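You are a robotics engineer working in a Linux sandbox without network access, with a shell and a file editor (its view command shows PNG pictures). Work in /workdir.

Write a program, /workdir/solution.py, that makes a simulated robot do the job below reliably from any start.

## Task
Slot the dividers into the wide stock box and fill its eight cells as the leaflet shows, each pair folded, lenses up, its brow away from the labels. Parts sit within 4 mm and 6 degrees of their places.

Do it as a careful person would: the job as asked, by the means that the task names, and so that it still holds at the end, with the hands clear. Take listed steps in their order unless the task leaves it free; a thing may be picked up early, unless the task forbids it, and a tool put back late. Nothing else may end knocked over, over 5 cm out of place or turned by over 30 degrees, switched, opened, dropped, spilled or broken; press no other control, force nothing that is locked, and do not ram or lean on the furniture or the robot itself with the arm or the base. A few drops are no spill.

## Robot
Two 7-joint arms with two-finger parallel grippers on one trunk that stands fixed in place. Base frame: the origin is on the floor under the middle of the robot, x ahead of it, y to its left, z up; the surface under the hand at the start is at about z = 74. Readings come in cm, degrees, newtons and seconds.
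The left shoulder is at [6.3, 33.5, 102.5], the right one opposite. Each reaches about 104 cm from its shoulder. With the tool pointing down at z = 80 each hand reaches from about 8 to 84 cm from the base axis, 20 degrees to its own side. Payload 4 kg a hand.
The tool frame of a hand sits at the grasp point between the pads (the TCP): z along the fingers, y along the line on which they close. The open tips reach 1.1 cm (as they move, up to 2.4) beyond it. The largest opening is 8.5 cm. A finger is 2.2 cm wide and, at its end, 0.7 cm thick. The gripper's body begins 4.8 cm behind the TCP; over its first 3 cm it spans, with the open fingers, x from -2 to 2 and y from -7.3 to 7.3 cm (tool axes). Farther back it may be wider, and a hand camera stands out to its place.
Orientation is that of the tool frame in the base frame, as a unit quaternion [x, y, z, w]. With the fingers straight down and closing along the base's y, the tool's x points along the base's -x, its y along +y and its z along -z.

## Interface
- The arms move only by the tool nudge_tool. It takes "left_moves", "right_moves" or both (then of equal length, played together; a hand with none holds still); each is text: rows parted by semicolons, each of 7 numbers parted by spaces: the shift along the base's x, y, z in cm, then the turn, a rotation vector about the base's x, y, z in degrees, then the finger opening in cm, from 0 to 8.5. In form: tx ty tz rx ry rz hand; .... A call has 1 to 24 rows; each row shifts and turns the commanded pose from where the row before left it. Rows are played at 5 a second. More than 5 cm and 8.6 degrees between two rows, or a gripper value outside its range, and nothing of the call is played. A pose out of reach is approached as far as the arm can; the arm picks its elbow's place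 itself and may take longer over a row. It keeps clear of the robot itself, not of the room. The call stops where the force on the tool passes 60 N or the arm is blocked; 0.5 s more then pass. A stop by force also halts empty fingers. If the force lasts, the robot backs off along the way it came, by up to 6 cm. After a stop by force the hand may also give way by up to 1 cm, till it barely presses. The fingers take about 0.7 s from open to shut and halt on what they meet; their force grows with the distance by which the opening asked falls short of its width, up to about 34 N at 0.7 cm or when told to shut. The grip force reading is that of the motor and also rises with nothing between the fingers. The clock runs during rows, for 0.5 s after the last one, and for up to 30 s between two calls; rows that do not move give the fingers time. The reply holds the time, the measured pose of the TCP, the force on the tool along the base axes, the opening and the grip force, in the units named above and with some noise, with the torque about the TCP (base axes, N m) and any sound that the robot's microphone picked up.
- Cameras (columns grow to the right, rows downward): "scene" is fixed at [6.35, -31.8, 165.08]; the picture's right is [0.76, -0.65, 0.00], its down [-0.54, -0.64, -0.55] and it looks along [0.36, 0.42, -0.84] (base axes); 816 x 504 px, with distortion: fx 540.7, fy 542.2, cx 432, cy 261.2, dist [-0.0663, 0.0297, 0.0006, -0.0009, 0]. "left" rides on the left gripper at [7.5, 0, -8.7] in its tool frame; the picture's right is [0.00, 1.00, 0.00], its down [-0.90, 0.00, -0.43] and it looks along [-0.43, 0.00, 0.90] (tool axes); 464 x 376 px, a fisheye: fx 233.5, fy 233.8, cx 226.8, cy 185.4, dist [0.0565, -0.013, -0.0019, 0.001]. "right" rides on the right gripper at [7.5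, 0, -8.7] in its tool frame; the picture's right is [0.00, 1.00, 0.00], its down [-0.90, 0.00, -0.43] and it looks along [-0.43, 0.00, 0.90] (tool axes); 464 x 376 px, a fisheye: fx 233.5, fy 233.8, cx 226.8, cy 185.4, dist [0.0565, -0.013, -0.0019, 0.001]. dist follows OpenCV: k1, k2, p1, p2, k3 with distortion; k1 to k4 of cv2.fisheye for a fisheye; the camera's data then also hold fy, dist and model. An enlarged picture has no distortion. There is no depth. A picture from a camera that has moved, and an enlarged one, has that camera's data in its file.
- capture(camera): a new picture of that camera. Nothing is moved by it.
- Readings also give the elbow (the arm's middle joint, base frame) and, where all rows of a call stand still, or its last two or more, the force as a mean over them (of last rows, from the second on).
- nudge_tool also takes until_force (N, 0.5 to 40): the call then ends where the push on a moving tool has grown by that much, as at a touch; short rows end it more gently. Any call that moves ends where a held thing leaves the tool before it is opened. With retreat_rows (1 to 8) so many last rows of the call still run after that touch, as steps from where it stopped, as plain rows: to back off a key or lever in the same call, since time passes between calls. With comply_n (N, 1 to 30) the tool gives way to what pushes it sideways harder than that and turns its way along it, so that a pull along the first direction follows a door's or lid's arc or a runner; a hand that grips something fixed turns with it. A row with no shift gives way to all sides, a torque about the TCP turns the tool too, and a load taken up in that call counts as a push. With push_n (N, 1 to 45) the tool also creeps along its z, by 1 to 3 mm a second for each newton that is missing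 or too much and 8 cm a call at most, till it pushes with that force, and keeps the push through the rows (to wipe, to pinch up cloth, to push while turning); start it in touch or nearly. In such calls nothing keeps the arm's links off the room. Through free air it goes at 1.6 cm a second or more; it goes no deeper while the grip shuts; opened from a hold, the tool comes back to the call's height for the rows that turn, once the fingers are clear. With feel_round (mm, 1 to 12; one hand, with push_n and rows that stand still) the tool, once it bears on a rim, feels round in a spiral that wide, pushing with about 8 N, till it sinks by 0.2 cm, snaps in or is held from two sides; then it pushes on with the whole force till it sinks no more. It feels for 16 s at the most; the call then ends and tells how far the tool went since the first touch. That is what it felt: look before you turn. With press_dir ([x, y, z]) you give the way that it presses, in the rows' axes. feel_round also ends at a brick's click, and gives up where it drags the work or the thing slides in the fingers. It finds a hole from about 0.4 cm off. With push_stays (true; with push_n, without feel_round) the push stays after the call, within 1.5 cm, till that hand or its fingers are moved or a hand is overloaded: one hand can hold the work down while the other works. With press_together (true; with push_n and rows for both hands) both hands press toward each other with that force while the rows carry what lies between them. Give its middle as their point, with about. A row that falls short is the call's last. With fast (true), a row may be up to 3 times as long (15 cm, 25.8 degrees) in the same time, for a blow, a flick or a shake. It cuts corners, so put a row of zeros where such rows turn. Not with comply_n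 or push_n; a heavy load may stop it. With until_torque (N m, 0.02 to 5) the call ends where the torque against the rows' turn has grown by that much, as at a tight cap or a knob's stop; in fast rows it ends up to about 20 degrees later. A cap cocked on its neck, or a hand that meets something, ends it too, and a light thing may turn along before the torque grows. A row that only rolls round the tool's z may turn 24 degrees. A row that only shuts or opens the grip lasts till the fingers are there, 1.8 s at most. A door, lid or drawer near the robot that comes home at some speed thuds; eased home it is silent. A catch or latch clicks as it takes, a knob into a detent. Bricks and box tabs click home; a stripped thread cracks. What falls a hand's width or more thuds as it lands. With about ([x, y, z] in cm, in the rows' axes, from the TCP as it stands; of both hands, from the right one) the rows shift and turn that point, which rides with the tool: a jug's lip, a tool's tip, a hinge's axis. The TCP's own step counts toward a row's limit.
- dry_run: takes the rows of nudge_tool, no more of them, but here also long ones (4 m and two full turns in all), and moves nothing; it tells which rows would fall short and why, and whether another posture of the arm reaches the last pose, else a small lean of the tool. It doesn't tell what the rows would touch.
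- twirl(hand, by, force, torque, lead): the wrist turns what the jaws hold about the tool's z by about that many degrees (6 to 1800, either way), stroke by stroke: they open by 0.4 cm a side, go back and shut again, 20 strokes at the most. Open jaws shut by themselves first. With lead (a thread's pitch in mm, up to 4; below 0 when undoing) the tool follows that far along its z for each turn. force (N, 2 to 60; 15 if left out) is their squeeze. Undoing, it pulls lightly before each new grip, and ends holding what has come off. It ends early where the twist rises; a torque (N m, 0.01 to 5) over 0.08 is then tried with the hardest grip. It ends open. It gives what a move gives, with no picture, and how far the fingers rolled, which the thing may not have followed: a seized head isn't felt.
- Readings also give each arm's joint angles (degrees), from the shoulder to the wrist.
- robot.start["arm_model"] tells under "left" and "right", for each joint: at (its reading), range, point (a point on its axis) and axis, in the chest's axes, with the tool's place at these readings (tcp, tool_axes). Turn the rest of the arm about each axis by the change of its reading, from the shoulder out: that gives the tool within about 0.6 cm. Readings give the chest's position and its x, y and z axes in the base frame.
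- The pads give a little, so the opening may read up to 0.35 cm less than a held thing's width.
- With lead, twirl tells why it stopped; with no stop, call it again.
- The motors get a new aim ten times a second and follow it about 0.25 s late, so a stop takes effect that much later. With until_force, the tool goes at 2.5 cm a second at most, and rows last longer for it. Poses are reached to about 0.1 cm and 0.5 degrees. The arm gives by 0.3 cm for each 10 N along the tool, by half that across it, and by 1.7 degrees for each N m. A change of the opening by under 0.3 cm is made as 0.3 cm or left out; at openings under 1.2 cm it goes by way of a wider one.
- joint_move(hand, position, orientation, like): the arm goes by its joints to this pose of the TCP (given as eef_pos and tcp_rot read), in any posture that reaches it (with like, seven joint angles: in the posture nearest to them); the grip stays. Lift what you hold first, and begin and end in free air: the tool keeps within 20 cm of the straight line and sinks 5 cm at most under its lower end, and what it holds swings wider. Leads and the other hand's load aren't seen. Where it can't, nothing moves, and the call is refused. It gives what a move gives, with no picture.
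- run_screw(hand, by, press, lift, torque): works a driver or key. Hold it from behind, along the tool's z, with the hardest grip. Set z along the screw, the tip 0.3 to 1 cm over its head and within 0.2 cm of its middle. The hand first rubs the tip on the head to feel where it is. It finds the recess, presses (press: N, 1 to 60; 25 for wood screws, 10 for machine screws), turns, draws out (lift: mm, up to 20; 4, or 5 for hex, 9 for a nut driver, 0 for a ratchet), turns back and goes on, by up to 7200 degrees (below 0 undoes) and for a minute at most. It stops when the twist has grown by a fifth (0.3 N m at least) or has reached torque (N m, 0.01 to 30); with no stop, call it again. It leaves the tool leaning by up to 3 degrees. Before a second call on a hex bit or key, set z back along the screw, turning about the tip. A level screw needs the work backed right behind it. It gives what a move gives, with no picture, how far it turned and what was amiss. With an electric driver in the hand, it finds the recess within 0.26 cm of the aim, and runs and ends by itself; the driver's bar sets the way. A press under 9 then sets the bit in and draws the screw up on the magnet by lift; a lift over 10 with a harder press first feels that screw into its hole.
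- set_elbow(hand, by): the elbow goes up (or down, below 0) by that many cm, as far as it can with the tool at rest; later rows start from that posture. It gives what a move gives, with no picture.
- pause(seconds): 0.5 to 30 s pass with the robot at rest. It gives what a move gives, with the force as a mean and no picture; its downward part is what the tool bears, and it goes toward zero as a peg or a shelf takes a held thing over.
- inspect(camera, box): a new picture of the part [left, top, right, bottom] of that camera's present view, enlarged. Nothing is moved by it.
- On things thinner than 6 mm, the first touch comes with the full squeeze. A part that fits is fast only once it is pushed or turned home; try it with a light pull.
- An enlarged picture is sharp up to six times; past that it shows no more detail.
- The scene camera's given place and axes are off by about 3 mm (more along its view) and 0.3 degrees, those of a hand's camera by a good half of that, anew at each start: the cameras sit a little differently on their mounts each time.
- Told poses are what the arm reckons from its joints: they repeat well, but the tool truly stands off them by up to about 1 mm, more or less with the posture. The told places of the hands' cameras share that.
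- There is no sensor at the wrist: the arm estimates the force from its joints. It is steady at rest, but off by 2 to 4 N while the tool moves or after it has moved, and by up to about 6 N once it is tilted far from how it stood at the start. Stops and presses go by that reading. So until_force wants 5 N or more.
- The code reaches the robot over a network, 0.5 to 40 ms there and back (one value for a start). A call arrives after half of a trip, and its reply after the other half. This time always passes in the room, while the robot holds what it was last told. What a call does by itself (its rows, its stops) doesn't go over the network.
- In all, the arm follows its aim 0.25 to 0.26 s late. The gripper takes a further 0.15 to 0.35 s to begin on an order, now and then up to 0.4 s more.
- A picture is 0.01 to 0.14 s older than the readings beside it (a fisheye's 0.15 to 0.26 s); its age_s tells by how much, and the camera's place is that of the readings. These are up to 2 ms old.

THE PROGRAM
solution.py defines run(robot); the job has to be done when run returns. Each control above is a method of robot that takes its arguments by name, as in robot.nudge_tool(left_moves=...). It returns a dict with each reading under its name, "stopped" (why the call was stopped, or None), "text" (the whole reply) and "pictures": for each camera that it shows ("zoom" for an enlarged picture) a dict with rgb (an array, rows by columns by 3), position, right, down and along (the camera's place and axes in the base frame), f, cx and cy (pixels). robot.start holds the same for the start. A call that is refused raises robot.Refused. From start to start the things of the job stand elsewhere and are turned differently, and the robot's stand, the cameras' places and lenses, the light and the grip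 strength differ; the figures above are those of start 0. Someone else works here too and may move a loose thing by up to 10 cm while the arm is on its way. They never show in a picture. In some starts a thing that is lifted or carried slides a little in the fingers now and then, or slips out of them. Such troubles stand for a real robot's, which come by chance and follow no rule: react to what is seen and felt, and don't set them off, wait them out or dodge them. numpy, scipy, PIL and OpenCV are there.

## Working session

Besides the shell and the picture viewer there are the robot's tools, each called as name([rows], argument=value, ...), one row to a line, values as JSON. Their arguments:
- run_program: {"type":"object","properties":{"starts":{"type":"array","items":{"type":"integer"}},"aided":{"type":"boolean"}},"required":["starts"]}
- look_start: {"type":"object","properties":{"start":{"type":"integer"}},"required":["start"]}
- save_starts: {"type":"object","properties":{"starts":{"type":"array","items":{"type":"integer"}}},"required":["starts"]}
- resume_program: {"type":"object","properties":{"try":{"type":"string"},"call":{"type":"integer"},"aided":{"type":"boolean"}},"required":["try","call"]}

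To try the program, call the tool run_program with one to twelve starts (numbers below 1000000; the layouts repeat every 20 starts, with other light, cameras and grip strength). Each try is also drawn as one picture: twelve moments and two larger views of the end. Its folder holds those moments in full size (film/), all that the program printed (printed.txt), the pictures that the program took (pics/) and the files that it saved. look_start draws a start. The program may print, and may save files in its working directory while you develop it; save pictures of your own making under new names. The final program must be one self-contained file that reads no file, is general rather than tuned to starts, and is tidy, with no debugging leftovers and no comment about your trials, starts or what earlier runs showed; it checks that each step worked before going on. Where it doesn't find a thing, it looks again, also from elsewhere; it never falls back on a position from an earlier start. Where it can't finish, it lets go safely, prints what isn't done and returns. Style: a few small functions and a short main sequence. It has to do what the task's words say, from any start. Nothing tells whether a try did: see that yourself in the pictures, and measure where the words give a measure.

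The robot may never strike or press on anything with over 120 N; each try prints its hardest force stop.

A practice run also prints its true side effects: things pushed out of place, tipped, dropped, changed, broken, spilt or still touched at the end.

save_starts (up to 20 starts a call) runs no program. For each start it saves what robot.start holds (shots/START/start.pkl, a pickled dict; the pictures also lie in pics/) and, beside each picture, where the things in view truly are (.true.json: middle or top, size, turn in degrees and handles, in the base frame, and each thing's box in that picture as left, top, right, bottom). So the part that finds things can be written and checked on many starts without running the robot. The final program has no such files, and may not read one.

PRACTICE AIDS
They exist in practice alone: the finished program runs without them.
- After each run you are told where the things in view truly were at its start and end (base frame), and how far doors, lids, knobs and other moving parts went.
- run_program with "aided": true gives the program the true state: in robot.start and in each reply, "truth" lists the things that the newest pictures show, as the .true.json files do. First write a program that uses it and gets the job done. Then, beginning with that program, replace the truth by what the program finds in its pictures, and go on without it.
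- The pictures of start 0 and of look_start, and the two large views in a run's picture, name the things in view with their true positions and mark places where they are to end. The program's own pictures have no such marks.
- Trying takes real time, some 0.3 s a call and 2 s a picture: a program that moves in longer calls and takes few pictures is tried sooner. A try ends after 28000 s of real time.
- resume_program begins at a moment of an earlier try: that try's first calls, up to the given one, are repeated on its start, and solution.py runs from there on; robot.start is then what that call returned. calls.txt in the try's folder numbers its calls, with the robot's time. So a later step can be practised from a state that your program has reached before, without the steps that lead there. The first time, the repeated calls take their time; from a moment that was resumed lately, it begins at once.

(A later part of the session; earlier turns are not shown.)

```bash
cd /workdir; cat src/d_steps.py; cat dev/debug.py; cat dev/logs.py
```

```text
# ---------------------------------------------------------------- the dividers

ATTEMPTS = 7
FINGERTIP = frame(z=-2.4)


def in_box(bench, T):
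    return np.all(abs((inv(bench.box) @ T)[:2, 3]) < (13.2, 17.7))


def next_spare(bench, kind):
    """The rough pose of the divider of this kind that stands nearest to the box."""
    around = bench.box @ frame(z=DIVIDER_HEIGHT - RIM_OVER_BOARD, yaw=yaw_of(SEATS[kind, 'middle']))
    if not bench.spares.get(kind):
        if kind in bench.spares:
            bench.survey()
        found = [T for T in search_dividers(bench.views, around, DIVIDER_LENGTH[kind]) if not in_box(bench, T)]
        bench.spares[kind] = sorted(found[:4], key=lambda T: norm(difference(around, T)[:2]))
    if not bench.spares[kind]:
        raise Failed('none is to be seen')
    return bench.spares[kind].pop(0)


def plan_divider(bench, kind, T, seat):
    """A hand, which way round it faces along the divider, and its grasp, clear of the crossing dividers."""
    options = []
    shifts = (0, -3, 3, -6) if kind == 'brown' else (-2.2, 2.7, -6, 6, -9)
    for hand, yaw, shift, pitch in product(bench.hands, (0, 180), shifts, (15, 5, 25, 35)):
        facing, grasp = frame(yaw=yaw), frame(shift, 0, -2, pitch=-pitch) @ DOWN @ FINGERTIP
        poses = [up(place @ facing @ grasp, height) for place in (T, seat) for height in (0, LIFT)]
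        if bench.allows(hand, *poses):
            twist = max(abs(hand.wrist(P)[2]) for P in poses)
            options.append((-abs(shift) - abs(pitch - 15) / 8 - twist / 40 - (hand is not bench.hand), (hand, facing, grasp)))
    if not options:
        raise Failed('no hand reaches both it and its place')
    return best_of(options)[1]


def stands_at(T, place, length):
    """Whether both ends of a divider are where they would be in this place."""
    return np.all(abs(apply(inv(place) @ T, [[-length / 2, 0, 0], [length / 2, 0, 0]])[:, 1:]) < (0.45, 0.7))


def locate_divider(bench, kind, T, hand):
    """The pose of the divider near T, from one view beside it and one straight over it."""
    length, inside, y = DIVIDER_LENGTH[kind], in_box(bench, T), (inv(bench.box) @ T)[1, 3]
    open_side = -bench.box[:3, 0] if kind == 'white' else bench.box[:3, 1] * (-1 if inside and y < -5 else 1)
    side, hands, slack = np.sign(T[:3, 1] @ open_side), None if inside else [hand], 0.6 if inside else 1.1
    for aside, height in ((9, 20), (7, 19), (11, 23)):
        with suppress(Failed):
            beside = bench.look(T @ frame(0 if inside else length / 2), side * aside, height, hands)
            planes = [sight_plane(beside, T, length, *sorted([slack * side, -1.8 * side])),
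                      sight_plane(bench.look(T, 0, height, hands), T, length, -slack, slack)]
            found = divider_in_planes(T, length, planes)
            if inside:
                return found
            top = bench.box[2, 3] - RIM_OVER_BOARD + DIVIDER_HEIGHT
            level = divider_in_planes(T, length, [planes[1], (0, 0, 1, -top)])
            if stands_at(found, level, length):
                found = level
            if -1.5 < found[2, 3] - top < 2.5:
                return found @ frame(divider_shift(beside, found, length))
    raise Failed('it does not stand where it was')


def take_divider(bench, hand, T, grasp):
    """Lifts the divider and returns the grasp as it came about."""
    tool = T @ grasp
    bench.travel(hand, DIVIDER_OPENING, up(tool, 7), up(tool, 3))
    if hand.feel(up(tool, 2.8), tool) > 1.25:
        raise Failed('the fingers did not come down beside it')
    hand.take(0.1, 0.6)
    hand.move(up(hand.source, LIFT), step=2)
    return inv(T) @ hand.source


def insert_divider(bench, kind, place, facing, grasp):
    """Lets the end that hangs lower in first, leans it on its wall, and levels the other end in."""
    hand, tilt, shift = bench.hand, np.degrees(1.7 / DIVIDER_LENGTH[kind]), (grasp @ inv(FINGERTIP))[0, 3]
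    low = -np.sign(shift if abs(shift) > 1 else facing[0, 0])
    short = 0.4 if place in ('left', 'right') else -0.2  # next to a wall the fingers need the room over the rim
    hand.move(up(bench.box @ SEATS[kind, place] @ facing @ grasp, LIFT - 0.4))
    bench.glance()
    foot = bench.box @ SEATS[kind, place] @ facing @ frame(z=-DIVIDER_HEIGHT)
    way = [foot @ frame(low * x, 0, z, pitch=low * pitch) @ frame(z=DIVIDER_HEIGHT) @ grasp for x, z, pitch in (
        (-0.2, 6.5, tilt), (-0.2, 3.25, tilt), (0.2, 3.25, tilt), (0.2, 2.3, 0), (0.1, 2, 0), (0.1, short, 0))]
    hand.move(way[0])
    if hand.feel(*way) + short > 0.9 or hand.width < 0.1:
        raise Failed('it did not go down')
    hand.let_go()


def slot_divider(bench, kind, place):
    """Brings a divider to its seat and measures that it stands there."""
    T = rack = None
    for _ in range(ATTEMPTS):
        try:
            rough, T = next_spare(bench, kind) if T is None else T, None
            hand, facing, grasp = plan_divider(bench, kind, rough, bench.box @ SEATS[kind, place])
            T = locate_divider(bench, kind, rough @ facing, hand) @ facing
            if stands_at(T, bench.box @ SEATS[kind, place], DIVIDER_LENGTH[kind]):
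                return
            rack = rack if in_box(bench, T) else T
            grasp = take_divider(bench, hand, T @ facing, grasp)
            T, hand.source = rack, rack @ facing @ grasp
            insert_divider(bench, kind, place, facing, grasp)
            T = bench.box @ SEATS[kind, place]
        except Failed as failure:
            print(f'{place} {kind} divider: {failure}')
            bench.hand.put_back()
    raise Failed(f'the {place} {kind} divider is not in its place')


# ---------------------------------------------------------------- the glasses

TIP, DEPTH, JAW, CARRY = 2.05, 0.8, PAIR_OPENING / 2, 4.8
# Pad, rib, links and body with camera, in the tool's axes: x from, x to, |y| from, |y| to, and z of the front face.
GRIPPER = np.array([(-1.1, 1.1, JAW, JAW + 0.75, TIP), (-0.75, 0.75, JAW, JAW + 1, TIP - 0.6),
                    (-2, 2, JAW, JAW + 3, TIP - 4.9), (-4.5, 10, -4.5, 4.5, -6.8)])
CORNERS = np.array([(x, y * side, part[4]) for part in GRIPPER[2:] for x in part[:2] for y in part[2:4] for side in (1, -1)] +
                   [(x, y, -31) for x in (-5, 5) for y in (-5, 5)])


def distances(tool, points):
    """How far each point stays from the gripper as it comes in along its fingers to this pose."""
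    x, y, z = apply(inv(tool), points).T[:, :, None]
    sides = GRIPPER[:, 0] - x, x - GRIPPER[:, 1], GRIPPER[:, 2] - abs(y), abs(y) - GRIPPER[:, 3], z - GRIPPER[:, 4]
    return np.max(sides, axis=0).min(1)


def crowding(bench, tool):
    """A cost for tilting the tool and for coming near the table, the cells' walls or the leaflet behind the racks."""
    tool = inv(bench.box) @ tool
    x, y, z = apply(tool, CORNERS).T
    walls = WALLS[norm(WALLS - tool[:3, 3], axis=1) < 13]
    room = min(distances(tool, walls).min(initial=1) - 0.15, z.min() + RIM_OVER_BOARD - 0.5)
    leaflet = np.minimum(x - 26 - z / 2, (30 - abs(y)) / 2).max().clip(0, 5)
    return np.degrees(np.arccos(min(1, -tool[2, 2]))) / 20 + shortage(room) + leaflet / 2


def shortage(room):
    return 8 * max(0.15 - room, 0) + 60 * max(-0.15 - room, 0)


def pair_grasps(T, kind):
    """Costs and ways to take one lens between the nose gap and the outer rim, leaning away from the end of the cell."""
    lying = 15 * round(pitch_of(T) / 15)
    for side, x, lean, pitch, flip in product((1, -1), (-1.3, -0.8, -1.7), (9.5, 4, 15), range(-60, 61, 15), (0, 180)):
        depth = DEPTH - 0.9 * abs(np.sin(np.radians(pitch)) * np.cos(np.radians(lying)))
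        grasp = (frame(x, 3.4 * side, 0.45, roll=lean * side - 2) @ frame(pitch=pitch - lying) @ frame(yaw=flip) @
                 DOWN @ frame(z=depth - TIP))
        room = (distances(grasp, WIRES[kind][:, :3]) - WIRES[kind][:, 3]).min()
        yield shortage(room + 0.15) + 0.6 * (x != -1.3) + (lean != 9.5), grasp


def resting_places(bench, T, kind):
    """Where to put down a pair that cannot go to its cell in one grasp: on a spot that was freed, or righted in place."""
    spots = [frame(*S[:3, 3], yaw_of(bench.box)) for S in bench.spots[:4]]
    balls = WIRES[kind]
    if abs(pitch_of(T)) > 35 and not in_box(bench, T):
        spots.append(frame(*T[:2, 3], (apply(T, balls[:, :3])[:, 2] - balls[:, 3]).min() + PAIR_HEIGHT, yaw_of(T)))
    for pitch in (0, 25, 90 * np.sign(pitch_of(T))):
        lying = frame(pitch=pitch) @ RESTING
        height = (balls[:, 3] - apply(lying, balls[:, :3])[:, 2]).max() - PAIR_HEIGHT
        yield [spot @ frame(z=height) @ lying for spot in spots]


def plan_pair(bench, name, T, view, tried):
    """A hand, a grasp and a resting place for a pair; the place is None where it can go straight to its cell."""
    border = np.vstack([outline(view, colour) for colour in ROWS])
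    others = view.ground(border[wire_gaps(view, border, T, name[1])[3] > 0.6], T[2, 3] + 0.4)
    others = others[norm(others - T[:3, 3], axis=1) < 12]
    picks = []
    for cost, grasp in pair_grasps(T, name[1]):
        cost += crowding(bench, T @ grasp) + min(np.sum(distances(T @ grasp, others) < 0.2) / 5, 4)
        cost += sum(norm(difference(grasp, old) / [1, 1, 1, 20, 20, 500]) < 0.3 for old in tried)
        picks += [(cost + abs(hand.wrist(T @ grasp)[2]) / 150 + 0.3 * (hand is not bench.hand), hand, grasp)
                  for hand in bench.hands if cost < 12 and bench.allows(hand, T @ grasp, up(T @ grasp, LIFT))]
    for places in ([None], *resting_places(bench, T, name[1])):
        options = []
        for (cost, hand, grasp), place in product(picks, places):
            tool = (bench.box @ CELLS[name] if place is None else place) @ grasp
            if bench.allows(hand, tool, up(tool, LIFT)) and (crowded := crowding(bench, tool)) < 4:
                options.append((-cost - crowded - abs(hand.wrist(tool)[2]) / 150, (hand, grasp, place)))
        if options:
            return best_of(options)[1]
    raise Failed('no hand can take it where it lies')


def places_to_look(bench, name):
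    """Where a pair was last seen, then where the survey shows one like it, then where a new survey does."""
    if name in bench.seen:
        yield bench.seen.pop(name)
    for again in (False, True):
        if again:
            bench.survey()
        found = [search_pair(view, name, bench.box[2, 3] - RIM_OVER_BOARD + PAIR_HEIGHT) for view in bench.views]
        while (best := best_of(found))[0] > 0.3:
            yield best[1]
            found = [(score, T) for score, T in found if score and norm(difference(T, best[1])[:3]) > 4]


def locate_pair(bench, name):
    """The pose of a pair, measured from straight above it, and that view."""
    for T in places_to_look(bench, name):
        for height in (21, 20, 19):
            with suppress(Failed):
                view = bench.look(frame(*T[:3, 3], yaw_of(bench.box)), height=height)
                score, found = search_pair(view, name, T[2, 3], T)
                if score < 0.4:
                    break
                moved, T = norm(found[:3, 3] - T[:3, 3]), found
                if moved < 1.5 and score > 0.65:
                    bench.seen[name] = T
                    return T, view
    raise Failed('it is not to be seen')


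def confirm_pair(hand, name, T):
    """The pose of a pair from close by; it has to be where it was seen from above."""
    view = hand.view()
    score, found = fit_pair(view, outline(view, name[0]), name, T, [0.3, 0.3, 0.1, 2, 4, 3], 0.6)
    if score < 0.45 or norm(difference(T, found)[:3]) > 0.6:
        raise Failed('it has moved')
    return found


def take_pair(bench, hand, name, T, grasp):
    bench.travel(hand, PAIR_OPENING, T @ grasp @ frame(z=-7), T @ grasp @ frame(z=-2.8))
    T = confirm_pair(hand, name, T)
    if hand.feel(T @ grasp @ frame(z=-2.6), T @ grasp) > 0.4:
        raise Failed('the fingers did not come down beside its lens')
    confirm_pair(hand, name, T)
    hand.take(4.3, 5.5)
    hand.move(up(hand.pose, bench.box[2, 3] + CARRY - T[2, 3]), step=2)


def held_grasps(view, hand, name, grasp):
    """The grasp as the camera shows it, and the same with the pair's sag between the pads partly left uncorrected."""
    border, pads = outline(view, name[0]), frame(z=TIP - DEPTH)
    starts = [hand.pose @ pads @ frame(pitch=sag) @ inv(grasp @ pads) for sag in (0, 20, -20, 45, -45)]
    score, T = best_of(fit_pair(view, border, name, T, [0.5, 0.3, 0.5, 5, 15, 5], 0.7) for T in starts)
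    actual = inv(T) @ hand.pose if score > 0.4 else grasp
    sag = difference(grasp, actual)[4]
    return [actual @ pads @ frame(pitch=-sag * share) @ inv(pads) for share in (0, 0.5, 1)]


def set_pair_down(bench, name, grasp, place):
    """Lowers the held pair by touch into its cell, or onto a resting place."""
    hand = bench.hand
    for _ in range(3):
        target = bench.box @ CELLS[name] if place is None else place
        over = up(target @ grasp, bench.box[2, 3] + CARRY - target[2, 3])
        hand.move(up(hand.pose, max(0, over[2, 3] - hand.pose[2, 3])), over)
        grasps = held_grasps(bench.glance(), hand, name, grasp)
        target = bench.box @ CELLS[name] if place is None else place
        tool = min((target @ actual for actual in grasps), key=lambda T: crowding(bench, T))
        hand.move(up(tool, 5.5))
        if hand.feel(up(tool, 5.3), up(tool, -0.1)) < (0.8 if place is None else 1.5):
            bench.seen[name] = target
            return hand.let_go()
    raise Failed('it did not go down')


def is_home(T, cell, slack):
    error = difference(cell, T)
    return norm(error[:3] * [1, 1, 0.5]) < slack and norm(error[3:]) < 16 * slack


def fill_cell(bench, name):
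    """Brings a pair to its cell until it is measured to lie there; tells whether it does."""
    tried = []
    for attempt in range(ATTEMPTS):
        try:
            T, view = locate_pair(bench, name)
            if is_home(T, bench.box @ CELLS[name], 0.25 if attempt in (1, 2) else 0.33):
                return True
            hand, grasp, place = plan_pair(bench, name, T, view, tried)
            tried.append(grasp)
            take_pair(bench, hand, name, T, grasp)
            set_pair_down(bench, name, grasp, place)
            bench.spots = [S for S in bench.spots if place is None or norm(difference(S, place)[:2]) > 4]
            if not in_box(bench, T) and abs(pitch_of(T)) < 10:
                bench.spots.append(T)
        except Failed as failure:
            print(f'{" ".join(name)}: {failure}')
            bench.hand.put_back()
    return False


# ---------------------------------------------------------------- the job

def do_job(bench):
    bench.find_box()
    bench.calibrate()
    bench.survey()
    for kind, place in SEATS:
        slot_divider(bench, kind, place)
    for kind in COLUMNS:
        for name in [(colour, kind) for colour in ROWS if not fill_cell(bench, (colour, kind))]:
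            fill_cell(bench, name)
    missing = [' '.join(name) for name in CELLS if not fill_cell(bench, name)]
    if missing:
        raise Failed('not in their cells: ' + ', '.join(missing))


def run(robot):
    bench = Bench(robot)
    try:
        do_job(bench)
        print('Done: all dividers and all pairs are in their places.')
    except (Failed, robot.Refused) as failure:
        print(f'The box is not finished: {failure}.')
    with suppress(Failed, robot.Refused):
        bench.hand.put_back()
        if bench.box is not None:
            bench.park(bench.hand)


# ======== development wrapper
import builtins, pickle, time, traceback
class D: pass
def print(*a): builtins.print('%6.1f' % D.t, *a, file=D.out, flush=True)
def _f(a, n=2): return '[' + ' '.join('%.*f' % (n, v) for v in np.ravel(a)) + ']'
class _Robot:
    def __init__(s, r): s.r, s.start, s.Refused, s.n = r, r.start, r.Refused, 0
    def __getattr__(s, n):
        def f(**k):
            r = getattr(s.r, n)(**k); s.n += 1; D.t = r.get('t', D.t); D.calls = s.n
            if n == 'capture':
                pic = dict(r['pictures'][k['camera']]); pic['png'] = cv2.imencode('.png', pic.pop('rgb')[:, :, ::-1])[1]
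                D.truth = r.get('truth') or []
                h = [h for h in D.bench.hands if h.name == k['camera']][0]
                tag = [f.name for f in traceback.extract_stack() if f.name not in ('f', 'view', 'glance', 'look', 'g', '<genexpr>', 'best_of')][-1]
                D.log.append(dict(tag=tag, cur=D.cur, hand=h.name, pic=pic, tool=h.pose.copy(), mount=h.mount.copy(), box=D.bench.box, width=h.width, truth=D.truth, t=D.t, call=s.n))
                _note()
            else:
                D.reply = r
                if D.bench.box is not None: D.el = max(D.el, apply(inv(D.bench.box), r['left_elbow'])[1])
                h = D.bench.hand.name
                if r['stopped']: print('    stop call', s.n, h, r[h + '_eef_pos'], 'F', r[h + '_ft_force'], 'w', r[h + '_gripper_width'], r['stopped'][11:60])
            return r
        return f
def _true(name, near):
    l = sorted([t for t in D.truth if t['name'] == name], key=lambda t: norm(np.array(t['centre']) - near))
    return l[0] if l else None
def _note():
    for t in D.truth:
        if t['name'] == 'wide stock box': D.box = frame(*t['centre'][:2], 78.4, (t['yaw'] + 45) % 90 - 45)
        if 'glasses' in t['name']:
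            o = D.known.get(t['name'])
            if o and t['name'] != D.cur and norm(np.subtract(o['centre'], t['centre'])) > 0.25: print('  TRUTH moved', t['name'], o['centre'], t['centre'], t['yaw'], t['tilt'])
            D.known[t['name']] = t
def _boxerr(): return _f(difference(D.box, D.bench.box)[[0, 1, 2, 5]]) if any(t['name'] == 'wide stock box' for t in D.truth) else ''
def _pairerr(name, T):
    t = _true(' '.join(name), T[:3, 3])
    if t is None: return ''
    return 'err ' + _f(np.r_[T[:3, 3] - t['centre'], (yaw_of(T) - t['yaw'] - 90 + 180) % 360 - 180]) + ' tilt %.0f/%.0f' % (np.degrees(np.arccos(T[2, 2])), t['tilt'])
def _wrap(owner, name, after=None, before=None):
    old = owner[name] if isinstance(owner, dict) else getattr(owner, name)
    def g(*a, **k):
        if before: before(*a, **k)
        r = old(*a, **k)
        if after: after(r, *a, **k)
        return r
    owner.__setitem__(name, g) if isinstance(owner, dict) else setattr(owner, name, g)
_G = globals()
def _cur(c): D.cur = c; print('==', c, 'call', D.calls)
def _div(T, bench, kind, rough, hand):
    t = _true(kind + ' divider', T[:3, 3] - [0, 0, 2.1]); s = ''
    if t: s = 'err ' + _f(apply(inv(T), np.add(t['centre'], [0, 0, 2.1]))) + ' true top %.1f tilt %d' % (t['foot_top_z'][1], t['tilt'])
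    E = inv(bench.box) @ T
    print('  divider at', _f(E[:3, 3]), 'yaw %.1f pitch %.1f' % (yaw_of(E), pitch_of(E)), 'from rough', _f(difference(rough, T)[:3]), s, 'box', _boxerr())
def _loc(r, bench, name):
    print('  located score %.2f' % D.score, 'to cell', _f(difference(bench.box @ CELLS[name], r[0])), _pairerr(name, r[0]), 'box', _boxerr())
def _fitbox(r, view, T, *a, **k):
    D.log[-1]['support'] = r[0]
    if r[0] < 0.85 and D.bench.box is not None: print('    box support %.2f' % r[0], D.log[-1]['tag'], len(D.log) - 1)
def _score(r, *a): D.score = r[0]
def _best(r, *a): D.best = r
def _held(r, view, hand, name, grasp):
    print('  held score %.2f' % D.best[0], _f(difference(grasp, r[0])), 'w', hand.width, _pairerr(name, hand.pose @ inv(r[0])), 'box', _boxerr())
def _feel(r, hand, *p):
    if abs(r) > 0.15: print('    feel left %.2f' % r, 'w', hand.width)
def _go(r, hand, *p, **k):
    if not r and not D.reply['stopped']: print('    SHORT', hand.name, _f(hand.pose[:3, 3]), _f(p[-1][:3, 3]), _f(hand.joints, 0), _f(hand.wrist(p[-1]), 0), D.reply['text'][:300])
def _plan(r, bench, name, T, *a):
    print('  plan', r[0].name, 'grasp', _f((r[1] @ frame(z=TIP - DEPTH))[:3, 3]), 'axis', _f(r[1][:3, 2]), 'flip', r[1][0, 0] < 0, 'place', None if r[2] is None else (_f((inv(bench.box) @ r[2])[:3, 3]), round(pitch_of(r[2]))))
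_wrap(_G, 'slot_divider', before=lambda b, k, p: _cur(k + ' divider ' + p))
_wrap(_G, 'fill_cell', before=lambda b, n: _cur(' '.join(n)))
_wrap(_G, 'locate_divider', _div)
_wrap(_G, 'stands_at', lambda r, T, P, L: abs(difference(P, T)[1]) < 2 and print('    ends', _f(apply(inv(P) @ T, [[-L / 2, 0, 0], [L / 2, 0, 0]])[:, 1:]), r))
_wrap(_G, 'plan_divider', lambda r, *a: print('  plan', r[0].name, 'yaw', round(yaw_of(r[1])), 'grasp', _f(r[2][:3, 3])))
_wrap(_G, 'locate_pair', _loc)
_wrap(_G, 'plan_pair', _plan)
_wrap(_G, 'fit_box', _fitbox)
_wrap(_G, 'fit_pair', _score)
_wrap(_G, 'best_of', _best)
_wrap(_G, 'held_grasps', _held)
_wrap(_G, 'confirm_pair', lambda r, h, n, T: print('  confirm %.2f' % D.score, _f(difference(T, r)), _pairerr(n, r)))
_wrap(Hand, 'feel', _feel)
_wrap(Hand, 'go', _go)
_wrap(Bench, 'find_box', lambda r, b: print('box', _f(b.box[:3, 3]), '%.1f' % yaw_of(b.box), _boxerr()))
_wrap(Bench, 'calibrate', lambda r, b: print('calibrated', _f(b.box[:3, 3]), '%.1f' % yaw_of(b.box), _boxerr()))
_wrap(Bench, 'survey', lambda r, b: print('survey', len(b.views)))
_wrap(Bench, '__init__', lambda r, b, robot: setattr(D, 'bench', b))
_run = run
def run(robot):
    D.out, D.t, D.log, D.truth, D.known, D.cur, D.box, D.el, D.calls = open('out.txt', 'w'), 0, [], [], {}, None, None, 0, 0
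    t0, c0 = time.time(), time.process_time()
    try: _run(_Robot(robot))
    except Exception: print(traceback.format_exc())
    finally:
        print('real %.0f cpu %.0f calls %d pics %d elbow %.0f' % (time.time() - t0, time.process_time() - c0, D.calls, len(D.log), D.el))
        pickle.dump(D.log, open('log.pkl', 'wb'))
import pickle, cv2, numpy as np, glob
def log(run):
    L=pickle.load(open(glob.glob(f'/workdir/runs/{run}/log.pkl')[0],'rb'))
    for e in L:
        p=e['pic']; p['rgb']=cv2.imdecode(p.pop('png'),1)[:,:,::-1].copy()
        for k in ('position','right','down','along','dist'):
            if k in p: p[k]=np.array(p[k],float)
    return L
def mont(ims,cols,out='/tmp/m.png',labels=None,scale=1):
    if scale!=1: ims=[cv2.resize(i,None,fx=scale,fy=scale,interpolation=cv2.INTER_AREA if scale<1 else cv2.INTER_CUBIC) for i in ims]
    h=max(i.shape[0] for i in ims); w=max(i.shape[1] for i in ims); rows=(len(ims)+cols-1)//cols
    M=np.zeros((rows*h,cols*w,3),np.uint8)
    for k,i in enumerate(ims):
        i=np.ascontiguousarray(i[:,:,::-1] if i.ndim==3 else np.dstack([i]*3))
        if labels: cv2.putText(i,str(labels[k]),(4,14),0,0.5,(0,0,255),1)
        M[k//cols*h:k//cols*h+i.shape[0],k%cols*w:k%cols*w+i.shape[1]]=i
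    cv2.imwrite(out,M)
```

```bash
cd /workdir; for s in 20 37; do echo "=== $s"; cut -c1-220 runs/015_start$s/out.txt | head -90; done
```

```text
=== 20
  22.1 box [45.86 13.72 78.44] 0.2 [0.36 0.02 0.04 0.15]
  31.0 calibrated [45.58 13.85 78.30] 0.1 [0.08 0.15 -0.10 0.11]
  51.7 survey 10
  51.7 == brown divider left call 35
  51.7   plan right yaw 0 grasp [-0.62 0.00 0.32]
  58.4     ends [0.00 -0.00 0.00 -0.06] True
  58.4   divider at [2.41 -38.62 0.70] yaw -0.4 pitch -0.0 from rough [-1.99 -0.12 0.00] err [-0.09 -0.01 0.12] true top 79.1 tilt 0 box 
  76.2   plan left yaw 0 grasp [-0.62 0.00 0.32]
  84.4   divider at [0.22 14.85 0.87] yaw 0.0 pitch 0.1 from rough [0.00 0.21 -0.20] err [-0.24 -0.06 0.31] true top 79.5 tilt 0 box 
  84.4     ends [-0.06 -0.20 -0.04 -0.26] True
  84.4 == brown divider middle call 54
  84.4   plan right yaw 0 grasp [-0.62 0.00 0.32]
  90.5     ends [0.00 -0.15 0.00 -0.04] True
  90.5   divider at [2.70 -42.25 0.70] yaw -0.1 pitch -0.0 from rough [-0.76 -0.07 0.04] err [-0.14 0.04 0.08] true top 79.1 tilt 0 box 
 103.8     stop call 67 right [44.75, 14.11, 82.23] F [-1.4, 0.8, 0.3] w 0.27 row 11 (right hand): the force on the tool change
 105.5     feel left 0.21 w 0.27
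 108.8   plan right yaw 0 grasp [-0.62 0.00 0.32]
 118.2   divider at [0.17 0.15 1.43] yaw 0.0 pitch 0.4 from rough [0.00 0.05 0.36] err [-0.17 -0.13 -0.26] true top 79.5 tilt 0 box [0.10 -0.02 -0.07 -0.06]
 118.2     ends [0.15 0.41 0.15 0.25] True
 118.2 == brown divider right call 76
 118.2   plan right yaw 0 grasp [-0.62 0.00 0.32]
 124.8     ends [-0.00 0.22 -0.00 0.22] True
 124.8   divider at [2.81 -45.70 0.71] yaw -0.1 pitch -0.0 from rough [-0.14 0.05 0.05] err [-0.06 0.02 0.07] true top 79.1 tilt 0 box 
 141.9   plan right yaw 0 grasp [-0.62 0.00 0.32]
 147.1   divider at [0.14 -14.87 1.09] yaw 0.0 pitch 0.7 from rough [-0.00 -0.15 -0.03] err [-0.20 -0.05 0.07] true top 79.5 tilt 0 box 
 147.1     ends [0.03 0.12 0.03 -0.15] True
 147.1 == white divider near call 96
 147.1   plan right yaw 0 grasp [-2.82 0.00 0.32]
 154.1     box support 0.79 locate_divider 31
 155.8     ends [0.00 -0.28 0.00 -0.11] True
 155.8   divider at [14.89 0.54 0.70] yaw 90.6 pitch 0.0 from rough [-0.32 -0.01 0.00] err [-0.05 0.10 0.06] true top 79.1 tilt 0 box 
 170.3     stop call 109 right [39.2, 10.42, 82.41] F [-2.2, 2.2, -1.2] w 0.27 row 11 (right hand): the force on the tool change
 171.4     stop call 110 right [39.14, 10.25, 82.41] F [-0.2, 2.0, 0.4] w 0.27 row 3 (right hand): the force on the tool changed
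 171.4     feel left 2.85 w 0.27
 171.4 near white divider: it did not go down
 178.3     stop call 113 right [60.07, 10.95, 80.33] F [-0.7, 0.7, 1.1] w 0.27 row 10 (right hand): the force on the tool change
 179.5     stop call 114 right [60.09, 11.09, 80.14] F [-0.9, 1.1, 1.1] w 0.27 row 2 (right hand): the force on the tool changed
 180.3     feel left 0.17 w 0.27
 184.3   plan right yaw 0 grasp [-2.82 0.00 0.32]
 188.5     box support 0.84 locate_divider 35
 188.5     ends [0.00 -0.46 0.00 -0.51] True
 188.5   divider at [15.11 1.15 0.70] yaw 90.5 pitch 0.0 from rough [0.07 0.06 -0.01] err [-0.22 0.04 0.06] true top 79.1 tilt 0 box 
 201.3     stop call 129 right [38.96, 10.29, 82.4] F [-0.6, 0.8, -0.4] w 0.27 row 11 (right hand): the force on the tool change
 202.4     stop call 130 right [38.97, 10.16, 82.38] F [0.2, 2.0, 0.5] w 0.27 row 3 (right hand): the force on the tool changed
 202.4     feel left 2.82 w 0.27
 202.4 near white divider: it did not go down
 209.2     feel left 0.27 w 0.32
 212.2   plan right yaw 0 grasp [-2.82 0.00 0.32]
 217.2     box support 0.83 locate_divider 38
 217.2     ends [-0.00 0.08 0.00 -0.09] True
 217.2   divider at [15.19 0.69 0.70] yaw 90.5 pitch 0.0 from rough [-0.22 0.06 -0.02] err [-0.00 -0.02 0.08] true top 79.1 tilt 0 box 
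 229.7     stop call 147 right [39.07, 10.22, 82.36] F [-0.4, -0.2, 0.3] w 0.27 row 11 (right hand): the force on the tool change
 230.9     stop call 148 right [39.01, 10.03, 82.34] F [-0.3, 1.3, 0.4] w 0.27 row 3 (right hand): the force on the tool changed
 230.9     feel left 2.79 w 0.27
 230.9 near white divider: it did not go down
 237.7     feel left 0.17 w 0.27
 240.8   plan right yaw 0 grasp [-2.82 0.00 0.32]
 245.7     box support 0.81 locate_divider 41
 245.7     ends [-0.00 0.19 -0.00 0.07] True
 245.7   divider at [15.15 1.07 0.71] yaw 91.1 pitch 0.0 from rough [0.02 -0.00 0.04] err [-0.02 -0.02 0.05] true top 79.1 tilt 0 box 
 258.0     stop call 165 right [39.01, 10.39, 82.45] F [-0.1, 0.6, 0.0] w 0.27 row 11 (right hand): the force on the tool change
 259.2     stop call 166 right [39.03, 10.02, 82.47] F [-0.6, 1.5, 0.9] w 0.27 row 3 (right hand): the force on the tool changed
 259.2     feel left 2.85 w 0.27
 259.2 near white divider: it did not go down
 266.0     feel left 0.25 w 0.27
 269.2   plan right yaw 0 grasp [-2.82 0.00 0.32]
 273.4     box support 0.85 locate_divider 44
 273.4     ends [-0.00 0.03 -0.00 0.14] True
 273.4   divider at [15.22 0.93 0.71] yaw 91.1 pitch -0.0 from rough [-0.02 -0.05 -0.03] err [0.11 0.03 0.08] true top 79.1 tilt 0 box 
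 286.4     stop call 183 right [38.84, 10.5, 82.38] F [-0.8, 0.8, 0.0] w 0.27 row 10 (right hand): the force on the tool change
 287.6     stop call 184 right [38.83, 10.44, 82.34] F [-1.2, 1.6, -1.6] w 0.27 row 3 (right hand): the force on the tool changed
 287.6     feel left 2.81 w 0.27
 287.6 near white divider: it did not go down
 294.4     feel left 0.29 w 0.27
 297.2   plan right yaw 0 grasp [-2.82 0.00 0.32]
 300.6     box support 0.81 locate_divider 47
 300.6     ends [-0.00 0.32 -0.00 0.05] True
 300.6   divider at [15.27 1.27 0.71] yaw 90.9 pitch -0.0 from rough [0.16 -0.09 0.01] err [-0.05 0.11 0.07] true top 79.1 tilt 0 box 
 313.3     stop call 201 right [38.77, 10.23, 82.37] F [-0.6, -0.5, 0.9] w 0.27 row 11 (right hand): the force on the tool change
 314.4     stop call 202 right [38.85, 10.14, 82.37] F [-1.0, 2.2, -0.9] w 0.27 row 3 (right hand): the force on the tool changed
 314.4     feel left 2.83 w 0.27
 314.4 near white divider: it did not go down
 321.3     stop call 205 right [60.28, 10.94, 80.51] F [-0.2, 0.1, -0.6] w 0.27 row 10 (right hand): the force on the tool change
 322.4     stop call 206 right [60.29, 11.0, 80.58] F [-0.7, 0.3, 0.1] w 0.27 row 2 (right hand): the force on the tool changed
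 322.4     feel left 1.24 w 0.27
 326.6   plan right yaw 0 grasp [-2.82 0.00 0.32]
 330.6     box support 0.81 locate_divider 50
 330.6     ends [0.00 -0.36 0.00 -0.59] True
 330.6   divider at [15.36 1.54 0.71] yaw 90.9 pitch -0.0 from rough [0.31 0.05 0.00] err [-0.26 -0.03 0.07] true top 79.1 tilt 0 box 
 342.9     stop call 220 right [38.81, 10.35, 82.33] F [-0.3, 2.1, 0.7] w 0.27 row 11 (right hand): the force on the tool change
=== 37
  24.4 box [45.42 -1.53 78.11] -0.0 
  32.7 calibrated [45.56 -1.14 78.40] -0.1 [0.06 0.16 0.00 -0.07]
  53.3 survey 10
  53.3 == brown divider left call 35
  53.3   plan right yaw 0 grasp [-0.62 0.00 0.32]
  61.5     ends [-0.00 -0.21 0.00 0.16] True
  61.5   divider at [2.74 -38.39 0.70] yaw -0.1 pitch -0.0 from rough [0.04 0.01 -0.00] err [-0.03 -0.05 0.03] true top 79.1 tilt 0 box 
  79.4   plan right yaw 0 grasp [-0.62 0.00 0.32]
  82.7   divider at [0.16 14.91 0.62] yaw 0.2 pitch -3.1 from rough [-0.00 0.05 -0.48] err [-0.19 0.02 0.51] true top 79.5 tilt 0 box 
  82.7     ends [-0.02 -1.13 0.05 0.16] False
  86.2     stop call 55 right [44.88, 13.7, 80.31] F [-0.3, -4.7, 2.1] w 1.4 row 5 (right hand): the force on the tool changed
  87.2     stop call 56 right [44.87, 13.72, 80.32] F [-0.2, -4.4, 2.5] w 1.4 row 2 (right hand): the force on the tool changed
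  87.2     feel left 1.03 w 1.4
  96.1     stop call 62 right [44.81, 13.8, 81.53] F [1.2, -2.1, 4.3] w 0.29 row 12 (right hand): the force on the tool change
  96.1     feel left 0.31 w 0.29
  99.2   plan right yaw 0 grasp [-0.62 0.00 0.32]
 102.5   divider at [0.14 14.90 2.18] yaw -0.1 pitch 7.7 from rough [0.00 -0.01 1.08] err [-0.27 0.13 0.30] true top 82.3 tilt 7 box 
 102.5     ends [0.02 2.67 -0.02 -0.52] False
 117.5   plan right yaw 0 grasp [-0.62 0.00 0.32]
 120.8   divider at [0.08 14.91 0.63] yaw -0.1 pitch 0.4 from rough [0.00 0.21 -0.49] err [-0.08 0.04 0.50] true top 79.5 tilt 0 box 
 120.8     ends [0.03 -0.39 -0.01 -0.56] True
 120.8 == brown divider middle call 82
 120.8   plan right yaw 0 grasp [-0.62 0.00 0.32]
 126.2     ends [-0.00 -0.06 0.00 0.11] True
 126.2   divider at [2.07 -42.40 0.69] yaw -1.3 pitch -0.0 from rough [-1.07 -0.04 0.00] err [-0.11 0.00 0.03] true top 79.1 tilt 0 box 
 140.3     feel left 0.19 w 0.29
 143.8   plan right yaw 0 grasp [-0.62 0.00 0.32]
 146.9   divider at [0.17 -0.10 0.69] yaw -0.2 pitch 0.3 from rough [-0.00 -0.06 -0.45] err [-0.18 0.02 0.48] true top 79.5 tilt 0 box [0.11 0.07 -0.07 0.08]
 146.9     ends [-0.06 -0.36 -0.14 -0.47] True
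 146.9 == brown divider right call 100
 146.9   plan right yaw 0 grasp [-0.62 0.00 0.32]
 151.7     ends [-0.00 -0.07 -0.00 -0.02] True
 151.7   divider at [2.14 -46.01 0.69] yaw -1.2 pitch -0.0 from rough [-0.14 -0.03 -0.04] err [-0.02 -0.01 0.07] true top 79.1 tilt 0 box 
 167.9   plan right yaw 0 grasp [-0.62 0.00 0.32]
 173.7   divider at [0.18 -15.06 1.14] yaw -0.3 pitch -0.4 from rough [0.00 -0.31 0.03] err [-0.19 0.02 0.05] true top 79.5 tilt 0 box 
 173.7     ends [-0.09 -0.04 -0.23 0.12] True
 173.7 == white divider near call 119
 173.7   plan right yaw 0 grasp [-2.82 0.00 0.32]
 181.4     box support 0.83 locate_divider 37
 183.3     ends [0.00 0.18 0.00 0.11] True
 183.3   divider at [15.26 -0.58 0.70] yaw 89.1 pitch -0.0 from rough [0.62 0.12 -0.00] err [-0.07 -0.03 0.10] true top 79.1 tilt 0 box 
 196.8     feel left 0.18 w 0.29
 200.7   plan right yaw 0 grasp [-2.82 0.00 0.32]
 204.8   divider at [-5.89 -0.29 1.19] yaw 90.4 pitch -0.2 from rough [-0.00 -0.05 0.11] err [0.04 -0.02 -0.04] true top 79.5 tilt 0 box [0.07 0.23 -0.06 -0.25]
 204.8     ends [-0.11 0.04 0.09 0.15] True
 204.8 == white divider middle call 137
 204.8   plan right yaw 0 grasp [-2.82 0.00 0.32]
 207.2     box support 0.74 locate_divider 42
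 209.0     ends [-0.00 -0.14 -0.00 -0.32] True
 209.0   divider at [18.38 -0.64 0.70] yaw 89.0 pitch -0.0 from rough [-0.47 0.05 0.04] err [-0.03 0.05 0.06] true top 79.1 tilt 0 box 
 221.4     stop call 149 right [44.84, -2.83, 82.21] F [-2.5, -0.7, 3.8] w 0.29 row 11 (right hand): the force on the tool change
 222.6     stop call 150 right [44.86, -2.95, 82.23] F [-1.0, -2.5, 3.9] w 0.29 row 3 (right hand): the force on the tool changed
 222.6     feel left 2.72 w 0.29
 222.6 middle white divider: it did not go down
 229.5     stop call 153 right [63.31, -4.09, 80.0] F [0.1, -3.1, 3.9] w 0.29 row 10 (right hand): the force on the tool change
 230.6     stop call 154 right [63.26, -4.02, 80.03] F [-1.7, -2.2, 3.5] w 0.29 row 1 (right hand): the force on the tool changed
 230.6     feel left 0.70 w 0.29
 233.7   plan right yaw 0 grasp [-2.82 0.00 0.32]
 235.3     box support 0.74 locate_divider 45
 237.1     ends [-0.00 0.02 -0.02 1.42] False
 237.1   divider at [17.81 -2.77 1.35] yaw 88.9 pitch -2.5 from rough [-1.53 0.54 0.64] err [1.61 -0.29 0.05] true top 80.6 tilt 9 box 
 249.6     stop call 168 right [45.1, -3.47, 81.82] F [-0.4, -0.1, 4.9] w 0.29 row 12 (right hand): the force on the tool change
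 250.6     stop call 169 right [45.09, -3.45, 81.82] F [-0.4, -0.7, 3.7] w 0.29 row 2 (right hand): the force on the tool changed
 250.6     feel left 2.07 w 0.29
 250.6 middle white divider: it did not go down
 257.4     stop call 172 right [63.02, -5.75, 80.72] F [-1.6, -0.7, 2.8] w 0.29 row 10 (right hand): the force on the tool change
 258.5     stop call 173 right [63.03, -5.72, 80.7] F [-1.1, -0.8, 2.4] w 0.29 row 1 (right hand): the force on the tool changed
 258.5     feel left 0.60 w 0.29
 262.1   plan right yaw 0 grasp [-2.82 0.00 0.32]
 265.7     ends [0.10 1.60 -0.02 -0.25] False
 265.7   divider at [18.77 -0.48 1.27] yaw 88.6 pitch 3.2 from rough [1.73 -1.03 -0.17] err [-0.34 0.34 0.20] true top 80.6 tilt 9 box 
 278.2     stop call 187 right [44.63, -3.5, 81.64] F [-0.6, -1.3, 1.1] w 0.29 row 12 (right hand): the force on the tool change
 279.4     stop call 188 right [44.63, -3.63, 81.63] F [0.2, 0.2, 3.2] w 0.29 row 3 (right hand): the force on the tool changed
 279.4     feel left 2.24 w 0.29
 279.4 middle white divider: it did not go down
 286.0     stop call 191 right [63.37, -3.8, 80.95] F [-0.2, -1.5, 1.9] w 0.29 row 10 (right hand): the force on the tool change
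 287.3     stop call 192 right [63.4, -3.85, 80.56] F [-0.7, -1.0, 3.5] w 0.29 row 2 (right hand): the force on the tool changed
 288.4     stop call 193 right [63.4, -3.71, 80.54] F [0.0, -0.3, 4.1] w 0.29 row 1 (right hand): the force on the tool changed
 288.4     feel left 0.62 w 0.29
 291.6   plan right yaw 0 grasp [-2.82 0.00 0.32]
 293.3     box support 0.65 locate_divider 51
 293.3     box support 0.27 locate_divider 51
 293.3     box support 0.09 locate_divider 51
 293.3     box support 0.09 locate_divider 51
 295.5     ends [-0.04 1.02 -0.04 1.14] False
 295.5   divider at [17.75 -2.30 1.77] yaw 89.0 pitch -0.2 from rough [-1.92 0.96 0.39] err [1.56 -0.23 -0.28] true top 80.6 tilt 9 box 
 308.2     stop call 207 right [45.23, -3.6, 82.15] F [-2.1, -1.9, 4.1] w 0.29 row 11 (right hand): the force on the tool change
 309.4     stop call 208 right [45.26, -3.64, 82.15] F [-1.7, -0.4, 2.7] w 0.29 row 3 (right hand): the force on the tool changed
 309.4     feel left 2.58 w 0.29
 309.4 middle white divider: it did not go down
```

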